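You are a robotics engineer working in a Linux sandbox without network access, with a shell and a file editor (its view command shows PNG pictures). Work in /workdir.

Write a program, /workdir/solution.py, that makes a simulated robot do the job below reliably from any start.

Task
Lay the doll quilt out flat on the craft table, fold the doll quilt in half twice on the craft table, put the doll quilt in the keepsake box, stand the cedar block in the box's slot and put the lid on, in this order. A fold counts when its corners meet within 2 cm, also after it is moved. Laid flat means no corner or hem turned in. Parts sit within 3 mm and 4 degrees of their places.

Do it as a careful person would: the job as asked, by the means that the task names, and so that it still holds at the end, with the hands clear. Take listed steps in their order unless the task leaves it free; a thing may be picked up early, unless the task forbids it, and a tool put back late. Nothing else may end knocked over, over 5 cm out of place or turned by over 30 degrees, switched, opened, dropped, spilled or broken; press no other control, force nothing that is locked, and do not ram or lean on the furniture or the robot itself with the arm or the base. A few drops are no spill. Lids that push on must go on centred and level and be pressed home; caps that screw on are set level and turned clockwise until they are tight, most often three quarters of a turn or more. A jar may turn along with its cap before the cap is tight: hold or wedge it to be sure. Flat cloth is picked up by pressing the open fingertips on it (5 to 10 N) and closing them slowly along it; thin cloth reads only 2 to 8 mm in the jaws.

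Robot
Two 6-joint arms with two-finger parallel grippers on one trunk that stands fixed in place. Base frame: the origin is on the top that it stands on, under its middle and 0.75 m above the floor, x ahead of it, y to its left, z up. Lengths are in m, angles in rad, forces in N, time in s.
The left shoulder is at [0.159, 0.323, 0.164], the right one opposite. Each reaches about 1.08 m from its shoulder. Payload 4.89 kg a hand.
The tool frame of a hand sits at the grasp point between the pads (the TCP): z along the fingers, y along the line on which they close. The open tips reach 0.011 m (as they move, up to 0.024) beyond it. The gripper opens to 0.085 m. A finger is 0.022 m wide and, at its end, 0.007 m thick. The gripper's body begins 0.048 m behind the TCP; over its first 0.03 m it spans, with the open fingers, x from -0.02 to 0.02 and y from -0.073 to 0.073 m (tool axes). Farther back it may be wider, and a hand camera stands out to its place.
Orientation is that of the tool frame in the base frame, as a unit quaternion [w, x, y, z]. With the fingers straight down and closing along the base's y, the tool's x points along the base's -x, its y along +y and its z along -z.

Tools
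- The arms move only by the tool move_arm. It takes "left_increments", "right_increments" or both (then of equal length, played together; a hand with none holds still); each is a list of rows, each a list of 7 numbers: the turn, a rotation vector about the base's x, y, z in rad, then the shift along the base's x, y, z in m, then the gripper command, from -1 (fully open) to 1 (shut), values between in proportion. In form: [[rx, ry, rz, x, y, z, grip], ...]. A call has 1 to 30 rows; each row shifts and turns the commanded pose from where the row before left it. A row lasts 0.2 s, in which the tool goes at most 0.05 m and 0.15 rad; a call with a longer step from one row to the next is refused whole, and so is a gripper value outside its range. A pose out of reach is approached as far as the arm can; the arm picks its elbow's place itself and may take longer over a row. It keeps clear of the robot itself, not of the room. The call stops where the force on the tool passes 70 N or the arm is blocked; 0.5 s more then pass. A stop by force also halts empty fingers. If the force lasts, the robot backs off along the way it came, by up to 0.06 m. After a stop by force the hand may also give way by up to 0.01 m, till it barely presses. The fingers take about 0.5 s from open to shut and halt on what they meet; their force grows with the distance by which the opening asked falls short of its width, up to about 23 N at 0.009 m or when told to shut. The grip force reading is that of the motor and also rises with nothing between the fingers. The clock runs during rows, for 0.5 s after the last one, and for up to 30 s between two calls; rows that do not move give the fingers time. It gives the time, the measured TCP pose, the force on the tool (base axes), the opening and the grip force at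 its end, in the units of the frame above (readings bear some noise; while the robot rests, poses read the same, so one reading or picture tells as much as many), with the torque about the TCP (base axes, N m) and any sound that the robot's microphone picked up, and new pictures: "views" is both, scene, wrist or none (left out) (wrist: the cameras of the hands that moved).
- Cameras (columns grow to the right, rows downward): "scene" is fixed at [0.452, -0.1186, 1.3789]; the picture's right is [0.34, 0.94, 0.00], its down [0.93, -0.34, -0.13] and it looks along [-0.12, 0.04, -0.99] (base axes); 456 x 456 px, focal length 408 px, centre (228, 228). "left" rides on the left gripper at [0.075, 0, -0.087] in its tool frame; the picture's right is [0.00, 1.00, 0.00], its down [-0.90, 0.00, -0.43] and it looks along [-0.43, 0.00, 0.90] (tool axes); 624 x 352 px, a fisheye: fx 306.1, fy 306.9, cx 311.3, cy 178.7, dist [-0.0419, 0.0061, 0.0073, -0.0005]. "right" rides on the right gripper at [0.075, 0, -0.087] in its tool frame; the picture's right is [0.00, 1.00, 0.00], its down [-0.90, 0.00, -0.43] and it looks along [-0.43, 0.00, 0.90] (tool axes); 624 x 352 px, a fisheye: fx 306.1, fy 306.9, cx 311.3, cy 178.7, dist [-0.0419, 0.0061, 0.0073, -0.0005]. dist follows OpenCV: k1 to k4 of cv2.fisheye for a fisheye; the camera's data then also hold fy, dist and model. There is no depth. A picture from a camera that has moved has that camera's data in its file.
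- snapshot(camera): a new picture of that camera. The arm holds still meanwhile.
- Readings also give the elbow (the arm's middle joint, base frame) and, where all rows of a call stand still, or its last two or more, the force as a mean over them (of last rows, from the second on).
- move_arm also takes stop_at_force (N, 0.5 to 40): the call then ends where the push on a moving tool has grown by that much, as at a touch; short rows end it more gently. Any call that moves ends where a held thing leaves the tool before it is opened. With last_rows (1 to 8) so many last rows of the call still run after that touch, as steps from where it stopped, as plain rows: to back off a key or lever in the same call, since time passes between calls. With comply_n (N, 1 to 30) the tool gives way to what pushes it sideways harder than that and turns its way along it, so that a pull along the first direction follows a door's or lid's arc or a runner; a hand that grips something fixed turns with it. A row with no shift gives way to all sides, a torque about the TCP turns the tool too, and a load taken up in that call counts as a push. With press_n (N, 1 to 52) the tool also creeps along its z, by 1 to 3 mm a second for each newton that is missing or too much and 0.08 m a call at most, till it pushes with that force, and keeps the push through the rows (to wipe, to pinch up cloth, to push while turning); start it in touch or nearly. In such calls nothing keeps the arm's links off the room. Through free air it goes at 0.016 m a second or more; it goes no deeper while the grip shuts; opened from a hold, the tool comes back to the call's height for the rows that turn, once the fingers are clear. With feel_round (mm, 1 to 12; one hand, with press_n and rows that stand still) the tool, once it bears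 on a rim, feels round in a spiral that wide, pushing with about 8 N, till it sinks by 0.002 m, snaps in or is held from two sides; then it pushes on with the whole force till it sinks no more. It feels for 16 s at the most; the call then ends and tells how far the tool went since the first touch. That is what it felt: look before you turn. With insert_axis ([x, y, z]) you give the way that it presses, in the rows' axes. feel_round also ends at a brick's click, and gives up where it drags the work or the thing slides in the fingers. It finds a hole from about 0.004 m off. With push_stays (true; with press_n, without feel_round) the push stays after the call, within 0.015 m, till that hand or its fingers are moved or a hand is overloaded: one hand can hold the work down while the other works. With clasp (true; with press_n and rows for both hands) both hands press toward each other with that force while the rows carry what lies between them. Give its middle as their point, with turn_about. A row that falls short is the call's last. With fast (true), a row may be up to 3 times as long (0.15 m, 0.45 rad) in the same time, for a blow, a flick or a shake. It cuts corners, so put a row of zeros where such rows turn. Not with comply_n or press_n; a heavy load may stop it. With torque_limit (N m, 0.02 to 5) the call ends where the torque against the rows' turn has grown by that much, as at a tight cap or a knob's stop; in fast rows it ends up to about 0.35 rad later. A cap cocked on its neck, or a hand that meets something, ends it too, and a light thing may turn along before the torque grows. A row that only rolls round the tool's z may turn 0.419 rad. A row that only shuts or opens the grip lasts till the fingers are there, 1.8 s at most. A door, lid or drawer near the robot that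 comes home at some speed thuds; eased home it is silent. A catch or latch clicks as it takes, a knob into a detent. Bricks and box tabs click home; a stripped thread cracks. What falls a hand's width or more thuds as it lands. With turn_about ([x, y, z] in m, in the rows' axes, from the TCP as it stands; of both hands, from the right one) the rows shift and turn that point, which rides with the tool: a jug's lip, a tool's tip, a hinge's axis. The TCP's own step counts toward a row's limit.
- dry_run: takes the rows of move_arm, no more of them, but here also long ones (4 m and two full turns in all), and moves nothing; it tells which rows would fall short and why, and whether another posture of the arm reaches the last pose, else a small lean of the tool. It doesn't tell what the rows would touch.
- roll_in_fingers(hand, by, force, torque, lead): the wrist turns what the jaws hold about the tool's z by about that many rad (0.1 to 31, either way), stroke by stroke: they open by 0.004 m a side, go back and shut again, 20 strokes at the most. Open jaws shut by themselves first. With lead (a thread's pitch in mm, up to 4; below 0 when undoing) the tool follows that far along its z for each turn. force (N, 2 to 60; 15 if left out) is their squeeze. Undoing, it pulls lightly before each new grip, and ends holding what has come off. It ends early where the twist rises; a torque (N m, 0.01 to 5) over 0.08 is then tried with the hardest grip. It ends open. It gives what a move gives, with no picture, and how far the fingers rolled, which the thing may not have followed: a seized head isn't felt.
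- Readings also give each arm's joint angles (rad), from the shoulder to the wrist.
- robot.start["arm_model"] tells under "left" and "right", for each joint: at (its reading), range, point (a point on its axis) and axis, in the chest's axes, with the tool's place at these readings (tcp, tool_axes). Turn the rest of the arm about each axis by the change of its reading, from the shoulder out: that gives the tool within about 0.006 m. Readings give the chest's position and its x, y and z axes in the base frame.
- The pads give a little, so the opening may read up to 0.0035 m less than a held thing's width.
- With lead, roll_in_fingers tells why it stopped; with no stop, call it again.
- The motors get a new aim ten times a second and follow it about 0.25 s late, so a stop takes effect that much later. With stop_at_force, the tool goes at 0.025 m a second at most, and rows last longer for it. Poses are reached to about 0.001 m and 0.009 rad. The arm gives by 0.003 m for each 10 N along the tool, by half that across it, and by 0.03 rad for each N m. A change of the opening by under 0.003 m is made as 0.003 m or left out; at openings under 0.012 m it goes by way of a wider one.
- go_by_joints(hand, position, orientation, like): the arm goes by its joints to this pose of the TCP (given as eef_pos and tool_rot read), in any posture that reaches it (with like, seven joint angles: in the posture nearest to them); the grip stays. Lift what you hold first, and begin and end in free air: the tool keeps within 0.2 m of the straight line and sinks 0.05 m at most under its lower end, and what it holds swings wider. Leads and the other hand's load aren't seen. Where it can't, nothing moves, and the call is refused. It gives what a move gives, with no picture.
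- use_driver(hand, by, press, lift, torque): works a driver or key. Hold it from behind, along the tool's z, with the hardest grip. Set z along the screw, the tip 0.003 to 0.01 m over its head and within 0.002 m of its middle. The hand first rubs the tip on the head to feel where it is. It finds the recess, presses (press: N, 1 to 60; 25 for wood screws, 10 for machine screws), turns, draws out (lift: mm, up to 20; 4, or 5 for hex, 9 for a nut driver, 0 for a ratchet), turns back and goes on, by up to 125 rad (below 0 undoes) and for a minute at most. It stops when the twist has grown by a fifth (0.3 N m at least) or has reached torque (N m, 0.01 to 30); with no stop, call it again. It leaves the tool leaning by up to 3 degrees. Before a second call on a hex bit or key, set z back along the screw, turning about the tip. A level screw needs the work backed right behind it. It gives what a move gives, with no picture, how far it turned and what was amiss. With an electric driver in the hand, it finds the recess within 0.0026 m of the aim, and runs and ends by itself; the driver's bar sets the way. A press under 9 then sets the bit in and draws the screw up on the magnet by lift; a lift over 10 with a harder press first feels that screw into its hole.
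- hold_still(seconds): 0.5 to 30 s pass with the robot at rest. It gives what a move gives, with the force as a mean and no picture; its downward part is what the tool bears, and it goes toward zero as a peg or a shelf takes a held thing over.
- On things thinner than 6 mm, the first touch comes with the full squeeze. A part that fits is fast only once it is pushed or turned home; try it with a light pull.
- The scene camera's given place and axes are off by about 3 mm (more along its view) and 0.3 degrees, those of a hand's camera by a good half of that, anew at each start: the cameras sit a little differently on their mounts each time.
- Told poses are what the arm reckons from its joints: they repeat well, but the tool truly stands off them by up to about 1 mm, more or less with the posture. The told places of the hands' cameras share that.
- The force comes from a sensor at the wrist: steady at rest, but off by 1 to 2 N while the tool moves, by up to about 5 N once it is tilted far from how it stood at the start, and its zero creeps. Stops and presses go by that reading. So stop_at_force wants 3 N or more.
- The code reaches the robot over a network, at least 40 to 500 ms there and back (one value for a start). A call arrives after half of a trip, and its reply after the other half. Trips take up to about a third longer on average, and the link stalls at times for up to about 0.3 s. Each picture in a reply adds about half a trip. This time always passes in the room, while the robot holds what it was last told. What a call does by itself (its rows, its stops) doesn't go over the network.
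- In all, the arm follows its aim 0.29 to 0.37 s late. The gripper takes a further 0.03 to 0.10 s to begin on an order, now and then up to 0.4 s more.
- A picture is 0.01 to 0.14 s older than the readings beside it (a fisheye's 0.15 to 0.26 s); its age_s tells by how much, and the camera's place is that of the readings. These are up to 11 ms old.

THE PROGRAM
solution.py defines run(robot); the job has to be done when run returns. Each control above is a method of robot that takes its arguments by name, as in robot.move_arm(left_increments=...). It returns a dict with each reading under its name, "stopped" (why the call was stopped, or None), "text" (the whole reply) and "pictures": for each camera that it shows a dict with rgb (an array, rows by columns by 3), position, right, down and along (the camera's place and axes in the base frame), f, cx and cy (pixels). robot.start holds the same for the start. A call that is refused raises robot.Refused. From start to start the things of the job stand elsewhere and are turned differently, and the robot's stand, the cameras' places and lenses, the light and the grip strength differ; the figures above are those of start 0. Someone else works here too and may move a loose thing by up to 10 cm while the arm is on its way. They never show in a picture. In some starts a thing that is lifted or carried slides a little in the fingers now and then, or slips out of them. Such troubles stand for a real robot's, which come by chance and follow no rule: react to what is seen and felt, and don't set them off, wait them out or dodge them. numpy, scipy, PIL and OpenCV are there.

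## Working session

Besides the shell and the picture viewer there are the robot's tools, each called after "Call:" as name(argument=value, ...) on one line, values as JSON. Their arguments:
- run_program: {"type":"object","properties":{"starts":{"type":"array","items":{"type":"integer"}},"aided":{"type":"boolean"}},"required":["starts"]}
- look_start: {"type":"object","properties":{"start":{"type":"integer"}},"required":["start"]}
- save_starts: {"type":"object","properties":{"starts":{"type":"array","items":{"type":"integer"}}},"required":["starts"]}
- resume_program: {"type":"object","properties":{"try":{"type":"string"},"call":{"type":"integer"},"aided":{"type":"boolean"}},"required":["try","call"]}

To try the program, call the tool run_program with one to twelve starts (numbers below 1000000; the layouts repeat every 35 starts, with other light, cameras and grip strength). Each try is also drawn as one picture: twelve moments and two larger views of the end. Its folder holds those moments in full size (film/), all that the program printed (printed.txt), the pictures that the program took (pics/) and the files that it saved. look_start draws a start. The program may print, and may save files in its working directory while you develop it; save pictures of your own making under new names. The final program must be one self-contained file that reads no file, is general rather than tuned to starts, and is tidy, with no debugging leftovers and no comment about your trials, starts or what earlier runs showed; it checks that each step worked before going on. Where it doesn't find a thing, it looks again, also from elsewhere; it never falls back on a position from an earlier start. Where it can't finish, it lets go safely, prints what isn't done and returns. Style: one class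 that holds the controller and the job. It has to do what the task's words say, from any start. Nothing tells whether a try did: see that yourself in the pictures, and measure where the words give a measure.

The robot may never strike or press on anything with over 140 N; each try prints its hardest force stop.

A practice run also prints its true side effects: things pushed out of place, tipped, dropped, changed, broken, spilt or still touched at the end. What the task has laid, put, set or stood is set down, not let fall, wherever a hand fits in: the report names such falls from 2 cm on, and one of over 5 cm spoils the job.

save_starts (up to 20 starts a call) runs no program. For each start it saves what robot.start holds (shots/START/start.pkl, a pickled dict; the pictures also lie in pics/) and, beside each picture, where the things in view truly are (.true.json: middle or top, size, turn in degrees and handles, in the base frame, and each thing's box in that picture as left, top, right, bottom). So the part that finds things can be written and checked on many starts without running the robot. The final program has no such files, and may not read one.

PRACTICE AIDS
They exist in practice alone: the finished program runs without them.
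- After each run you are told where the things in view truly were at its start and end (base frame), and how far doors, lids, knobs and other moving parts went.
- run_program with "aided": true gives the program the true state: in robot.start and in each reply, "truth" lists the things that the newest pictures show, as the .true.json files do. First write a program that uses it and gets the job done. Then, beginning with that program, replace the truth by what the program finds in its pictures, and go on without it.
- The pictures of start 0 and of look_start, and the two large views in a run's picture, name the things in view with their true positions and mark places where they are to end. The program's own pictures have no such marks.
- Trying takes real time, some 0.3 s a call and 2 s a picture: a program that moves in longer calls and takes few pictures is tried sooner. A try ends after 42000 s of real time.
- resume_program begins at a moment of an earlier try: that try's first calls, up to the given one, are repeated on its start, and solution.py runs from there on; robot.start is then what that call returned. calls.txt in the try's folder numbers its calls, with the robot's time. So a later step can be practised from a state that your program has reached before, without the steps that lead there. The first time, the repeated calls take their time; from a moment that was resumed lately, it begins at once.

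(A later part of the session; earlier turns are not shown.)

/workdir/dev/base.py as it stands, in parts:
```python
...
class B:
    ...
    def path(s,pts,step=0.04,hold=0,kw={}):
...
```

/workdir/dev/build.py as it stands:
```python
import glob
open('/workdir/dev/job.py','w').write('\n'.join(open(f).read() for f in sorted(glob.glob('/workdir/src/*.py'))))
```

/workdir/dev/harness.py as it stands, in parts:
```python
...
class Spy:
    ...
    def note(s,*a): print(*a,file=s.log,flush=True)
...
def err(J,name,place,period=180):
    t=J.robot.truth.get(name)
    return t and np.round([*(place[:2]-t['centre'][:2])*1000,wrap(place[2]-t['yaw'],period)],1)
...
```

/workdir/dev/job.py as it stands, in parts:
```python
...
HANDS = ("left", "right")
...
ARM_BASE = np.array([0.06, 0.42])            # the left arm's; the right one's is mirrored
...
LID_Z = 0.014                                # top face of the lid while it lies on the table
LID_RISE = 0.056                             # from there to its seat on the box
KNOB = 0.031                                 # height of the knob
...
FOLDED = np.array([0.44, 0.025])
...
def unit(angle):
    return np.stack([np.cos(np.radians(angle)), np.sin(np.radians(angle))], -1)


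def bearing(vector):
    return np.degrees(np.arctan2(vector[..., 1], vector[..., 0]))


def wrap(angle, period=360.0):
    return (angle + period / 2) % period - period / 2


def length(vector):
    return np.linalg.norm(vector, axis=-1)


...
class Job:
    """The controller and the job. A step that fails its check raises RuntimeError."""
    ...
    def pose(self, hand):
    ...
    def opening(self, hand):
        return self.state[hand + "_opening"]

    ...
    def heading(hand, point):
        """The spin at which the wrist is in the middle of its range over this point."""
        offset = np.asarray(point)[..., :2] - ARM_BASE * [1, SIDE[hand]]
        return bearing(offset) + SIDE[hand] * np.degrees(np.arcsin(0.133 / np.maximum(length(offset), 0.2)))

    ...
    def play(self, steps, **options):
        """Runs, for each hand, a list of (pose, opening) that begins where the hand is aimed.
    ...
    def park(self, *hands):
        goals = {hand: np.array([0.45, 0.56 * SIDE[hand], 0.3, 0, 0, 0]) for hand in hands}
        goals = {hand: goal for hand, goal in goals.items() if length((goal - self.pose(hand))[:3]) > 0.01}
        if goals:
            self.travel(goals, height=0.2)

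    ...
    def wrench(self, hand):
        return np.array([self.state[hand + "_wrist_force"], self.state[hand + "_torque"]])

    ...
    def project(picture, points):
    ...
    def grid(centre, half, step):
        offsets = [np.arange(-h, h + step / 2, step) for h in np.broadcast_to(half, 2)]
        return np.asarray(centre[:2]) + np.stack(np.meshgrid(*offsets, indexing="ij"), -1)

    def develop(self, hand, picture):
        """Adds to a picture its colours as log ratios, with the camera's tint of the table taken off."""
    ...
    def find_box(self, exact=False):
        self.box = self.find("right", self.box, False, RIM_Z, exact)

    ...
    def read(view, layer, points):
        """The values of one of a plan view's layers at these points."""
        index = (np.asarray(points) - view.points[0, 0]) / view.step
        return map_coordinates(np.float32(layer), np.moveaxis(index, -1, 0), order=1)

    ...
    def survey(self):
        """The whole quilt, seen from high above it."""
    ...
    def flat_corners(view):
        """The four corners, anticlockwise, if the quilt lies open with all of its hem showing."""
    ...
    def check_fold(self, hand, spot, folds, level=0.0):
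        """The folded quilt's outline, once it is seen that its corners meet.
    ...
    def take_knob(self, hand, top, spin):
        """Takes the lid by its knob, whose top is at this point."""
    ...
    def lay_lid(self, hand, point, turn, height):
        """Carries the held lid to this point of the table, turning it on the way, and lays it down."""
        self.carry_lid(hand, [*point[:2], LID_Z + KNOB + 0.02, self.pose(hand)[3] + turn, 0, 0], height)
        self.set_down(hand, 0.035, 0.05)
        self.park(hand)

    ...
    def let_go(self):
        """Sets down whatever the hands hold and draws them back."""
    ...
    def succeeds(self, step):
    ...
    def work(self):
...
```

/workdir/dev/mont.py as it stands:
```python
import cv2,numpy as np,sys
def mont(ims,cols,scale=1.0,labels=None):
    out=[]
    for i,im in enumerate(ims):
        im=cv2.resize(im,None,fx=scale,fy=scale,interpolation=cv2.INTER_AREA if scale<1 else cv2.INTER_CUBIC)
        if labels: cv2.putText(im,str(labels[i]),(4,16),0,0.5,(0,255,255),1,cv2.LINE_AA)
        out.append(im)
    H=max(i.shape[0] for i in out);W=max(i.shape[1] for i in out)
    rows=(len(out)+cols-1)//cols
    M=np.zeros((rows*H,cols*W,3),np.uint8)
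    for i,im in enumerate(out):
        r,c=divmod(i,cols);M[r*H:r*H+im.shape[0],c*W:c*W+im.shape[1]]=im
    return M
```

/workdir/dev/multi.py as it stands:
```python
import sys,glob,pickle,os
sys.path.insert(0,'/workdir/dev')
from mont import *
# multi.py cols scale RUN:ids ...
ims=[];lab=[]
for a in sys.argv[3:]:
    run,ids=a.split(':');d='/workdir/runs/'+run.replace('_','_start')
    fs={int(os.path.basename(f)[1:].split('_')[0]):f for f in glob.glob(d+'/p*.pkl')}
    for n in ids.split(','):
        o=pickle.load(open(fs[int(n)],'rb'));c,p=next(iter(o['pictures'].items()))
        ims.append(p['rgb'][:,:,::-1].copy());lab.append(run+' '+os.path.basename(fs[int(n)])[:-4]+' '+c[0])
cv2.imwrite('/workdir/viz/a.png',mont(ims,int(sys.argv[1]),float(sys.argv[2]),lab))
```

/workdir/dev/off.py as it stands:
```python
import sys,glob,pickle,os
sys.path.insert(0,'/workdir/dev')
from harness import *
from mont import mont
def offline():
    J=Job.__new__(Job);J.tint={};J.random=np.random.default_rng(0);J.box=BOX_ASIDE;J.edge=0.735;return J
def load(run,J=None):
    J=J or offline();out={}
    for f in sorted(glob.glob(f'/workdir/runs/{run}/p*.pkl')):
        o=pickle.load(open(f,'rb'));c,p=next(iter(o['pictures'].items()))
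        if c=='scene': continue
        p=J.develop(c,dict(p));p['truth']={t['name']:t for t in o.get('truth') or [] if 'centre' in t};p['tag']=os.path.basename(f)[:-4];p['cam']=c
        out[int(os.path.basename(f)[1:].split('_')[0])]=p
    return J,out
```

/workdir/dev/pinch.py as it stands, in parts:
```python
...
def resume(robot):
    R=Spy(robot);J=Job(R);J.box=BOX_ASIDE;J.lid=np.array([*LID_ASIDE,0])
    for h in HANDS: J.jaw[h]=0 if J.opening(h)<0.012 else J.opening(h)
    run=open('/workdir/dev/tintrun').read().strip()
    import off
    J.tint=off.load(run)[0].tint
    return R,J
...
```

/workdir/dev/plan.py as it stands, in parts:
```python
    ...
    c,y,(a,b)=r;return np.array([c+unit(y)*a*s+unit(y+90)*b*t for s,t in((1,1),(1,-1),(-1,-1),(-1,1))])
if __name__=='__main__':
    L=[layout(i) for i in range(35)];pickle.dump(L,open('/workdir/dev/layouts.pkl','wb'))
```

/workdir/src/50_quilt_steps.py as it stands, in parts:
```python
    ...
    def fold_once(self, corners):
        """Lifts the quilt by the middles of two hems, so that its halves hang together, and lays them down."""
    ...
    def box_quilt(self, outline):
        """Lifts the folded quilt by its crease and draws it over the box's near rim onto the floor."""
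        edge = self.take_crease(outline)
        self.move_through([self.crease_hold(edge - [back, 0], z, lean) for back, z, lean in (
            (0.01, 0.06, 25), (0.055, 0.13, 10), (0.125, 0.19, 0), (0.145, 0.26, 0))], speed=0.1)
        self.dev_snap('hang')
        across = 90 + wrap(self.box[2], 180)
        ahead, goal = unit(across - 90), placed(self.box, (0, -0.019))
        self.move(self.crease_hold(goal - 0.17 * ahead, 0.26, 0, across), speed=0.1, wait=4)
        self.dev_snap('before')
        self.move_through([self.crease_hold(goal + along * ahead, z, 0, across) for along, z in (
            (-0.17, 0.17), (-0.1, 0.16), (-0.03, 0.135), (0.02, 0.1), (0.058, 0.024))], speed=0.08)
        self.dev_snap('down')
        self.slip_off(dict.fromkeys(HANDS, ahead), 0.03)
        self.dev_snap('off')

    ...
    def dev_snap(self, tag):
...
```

View /workdir/viz/a.png

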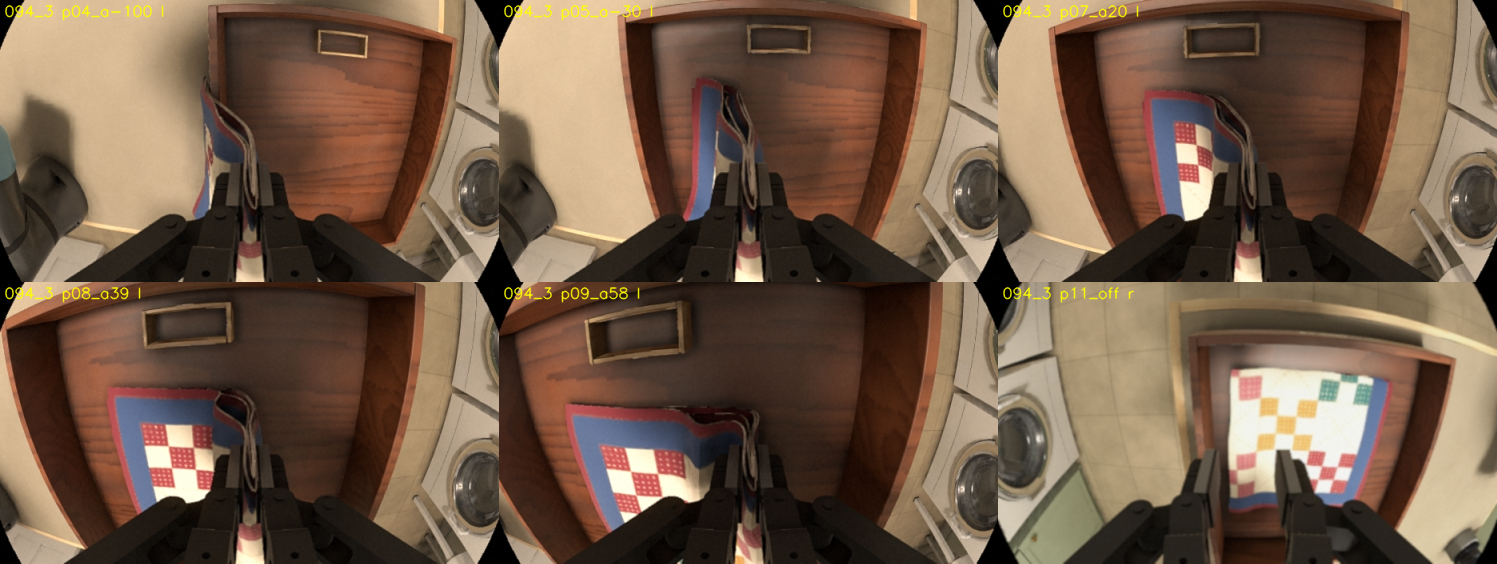

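```bash
cd /workdir && python - <<'EOF'
s=open('src/50_quilt_steps.py').read()
s=s.replace("(-0.17, 0.17), (-0.1, 0.16), (-0.03, 0.135), (0.02, 0.1), (0.058, 0.024))","(-0.17, 0.17), (-0.1, 0.16), (-0.035, 0.135), (-0.015, 0.105), (0.058, 0.024))")
open('src/50_quilt_steps.py','w').write(s)
EOF
python dev/build.py; echo 092_start4 > dev/tintrun; sed -n 648,690p runs/092_start4/calls.txt | tr '\n' ';'; grep -B8 "FOLD half 91" runs/092_start4/log.txt | cut -c1-200
cat > solution.py <<'EOF'
import sys;sys.path.insert(0,'/workdir/dev')
from pinch import *
@guarded
def run(robot):
    R,J=resume(robot);J.edge=0.685
    view=J.survey();corners=J.flat_corners(view);print(corners,R.truth['doll quilt']['own_corners'])
    mt=J.move_through
    def slow(st,**k):
        if len(st)==5:
            for s in st: mt([s],**k);J.dev_snap('lay')
        else: mt(st,**k)
    J.move_through=slow
    J.fold_once(corners);J.park('right');R.tag='half';J.check_fold('left',FOLDED,1)
    print(open('log.txt').read())
EOF
```

```text
648 1608.6 s hold_still;649 1608.8 s snapshot;650 1615.4 s move_arm;651 1616.6 s hold_still;652 1616.8 s snapshot;653 1621.3 s move_arm;654 1623.3 s move_arm;655 1625.9 s move_arm;656 1626.9 s move_arm;657 1628.9 s move_arm;658 1636.3 s move_arm;659 1637.3 s move_arm;660 1638.5 s move_arm;661 1640.1 s move_arm;662 1646.7 s move_arm;663 1651.1 s move_arm;664 1652.5 s move_arm;665 1653.9 s move_arm;666 1656.1 s move_arm;667 1657.5 s move_arm;668 1663.5 s move_arm;669 1667.5 s move_arm;670 1668.7 s hold_still;671 1668.9 s snapshot;672 1675.5 s move_arm;673 1676.6 s hold_still;674 1676.8 s snapshot;675 1681.5 s move_arm;676 1683.2 s move_arm;677 1685.7 s move_arm;678 1687.0 s move_arm;679 1688.5 s move_arm;680 1690.5 s move_arm;681 1693.2 s move_arm;682 1694.5 s move_arm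;683 1696.3 s move_arm;684 1697.7 s move_arm;685 1698.9 s hold_still;686 1699.1 s snapshot;687 1699.4 s snapshot;688 1702.5 s move_arm;689 1706.3 s move_arm;690 1714.2 s move_arm;  spread 0.29960166888720763
laid 86 1575.5 (0.99, 0.016) corners 3
  dragged {'left': array([2.4, 0.5, 4.5]), 'right': array([ 1. , -1. ,  3.4])}
smoothed 87 1604.8 (0.99, 0.011) corners 4 flat True
  fields [ 0.578 -0.132  0.747 -0.852  0.86  -0.735  0.243  0.597] [0.323 0.325 0.319 0.325]
  across 91.10501093925174
  top pinched {'left': 0.0024, 'right': 0.0032}
  spread 0.34047196654056555
FOLD half 91 1676.6 true 30 excess [18.  4.] bare 10 whole 0.94 fit [[248, -74], [631, -71], [627, 116], [246, 116]] corners [[625, 110, 4], [618, 108, 7], [254, 108, 9], [266, 81, 13]]
```

Call:
resume_program(try="runs/092_start4", call=652, aided=true)

```text
start 4: the program ran to its end; ended at 1711 s after 42 calls; force stops 1, the hardest at 70 N; side effects: none; picture: runs/095_start4/film.png
truly, at the start (base frame, m): doll quilt middle [0.426, 0.172, 0.023], its own corners [[0.439, 0.142, 0.001], [0.525, 0.251, 0.028], [0.43, 0.241, 0.001], [0.341, 0.105, 0.001]], 24% lying open; craft table top [0.29, 0.1, 0.0], turned 90.0 degrees; keepsake box top [0.484, -0.209, 0.006], turned 27.0 degrees; keepsake box middle [0.476, -0.192, 0.032], turned 27.0 degrees; cedar block middle [0.637, 0.455, 0.022], turned 170.0 degrees; keepsake box lid middle [0.362, 0.485, 0.022], turned 108.0 degrees
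truly, at the end (base frame, m): doll quilt middle [0.441, 0.024, 0.003], its own corners [[0.253, 0.111, 0.014], [0.259, 0.097, 0.015], [0.627, 0.108, 0.004], [0.619, 0.108, 0.008]], 51% lying open; craft table top [0.29, 0.1, 0.0], turned 90.0 degrees; keepsake box top [0.52, -0.337, 0.006], turned 1.0 degrees; keepsake box middle [0.519, -0.318, 0.032], turned 1.0 degrees; cedar block middle [0.637, 0.455, 0.022], turned 170.0 degrees; keepsake box lid middle [0.362, 0.485, 0.022], turned 108.0 degrees
[[ 0.238 -0.153]
 [ 0.603 -0.143]
 [ 0.6    0.227]
 [ 0.232  0.218]] [[0.602, 0.224, 0.001], [0.234, 0.215, 0.001], [0.236, -0.153, 0.001], [0.606, -0.144, 0.002]]
  fields [ 0.701 -0.258  0.606 -0.536  0.636 -0.064 -0.149  0.187] [0.323 0.325 0.32  0.326]
  across 91.07851924778525
  top pinched {'left': 0.0027, 'right': 0.0024}
  spread 0.3415984338371592
    lay 4 tips [269, 225, 191] [611, 225, 192] w 0.0027 0.0024 f [ 1.7  1.2 -0.2] [-0.9 -0.4  0.5] corners [252, 219, 25] [258, 222, 32] [625, 227, 25] [618, 225, 29]
    lay 5 tips [269, 155, 156] [611, 155, 157] w 0.0027 0.0024 f [ 1.9  0.7 -1.3] [-1.4  0.   0.1] corners [256, 167, 1] [256, 166, 8] [627, 169, 1] [616, 171, 2]
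    lay 6 tips [269, 75, 102] [611, 75, 101] w 0.0027 0.0024 f [ 2.3  0.9 -0.3] [-1.5 -0.9  0.1] corners [254, 183, 1] [256, 165, 8] [627, 171, 3] [617, 174, 3]
    lay 7 tips [269, -25, 16] [611, -25, 17] w 0.0027 0.0024 f [ 1.8  0.6 -0.8] [-1.5 -0.5  0.3] corners [255, 141, 9] [258, 124, 14] [628, 133, 4] [618, 135, 8]
    lay 8 tips [269, -55, 7] [611, -55, 7] w 0.0032 0.0024 f [ 2.   1.2 -0.7] [-0.7 -0.3  0.4] corners [253, 112, 14] [258, 98, 15] [627, 108, 4] [619, 107, 8]
FOLD half 10 1710.7 true 15 excess [18.  4.] bare 11 whole 0.93 fit [[248, -75], [630, -72], [629, 115], [247, 115]] corners [[627, 108, 4], [619, 108, 8], [253, 111, 14], [259, 97, 15]]
```

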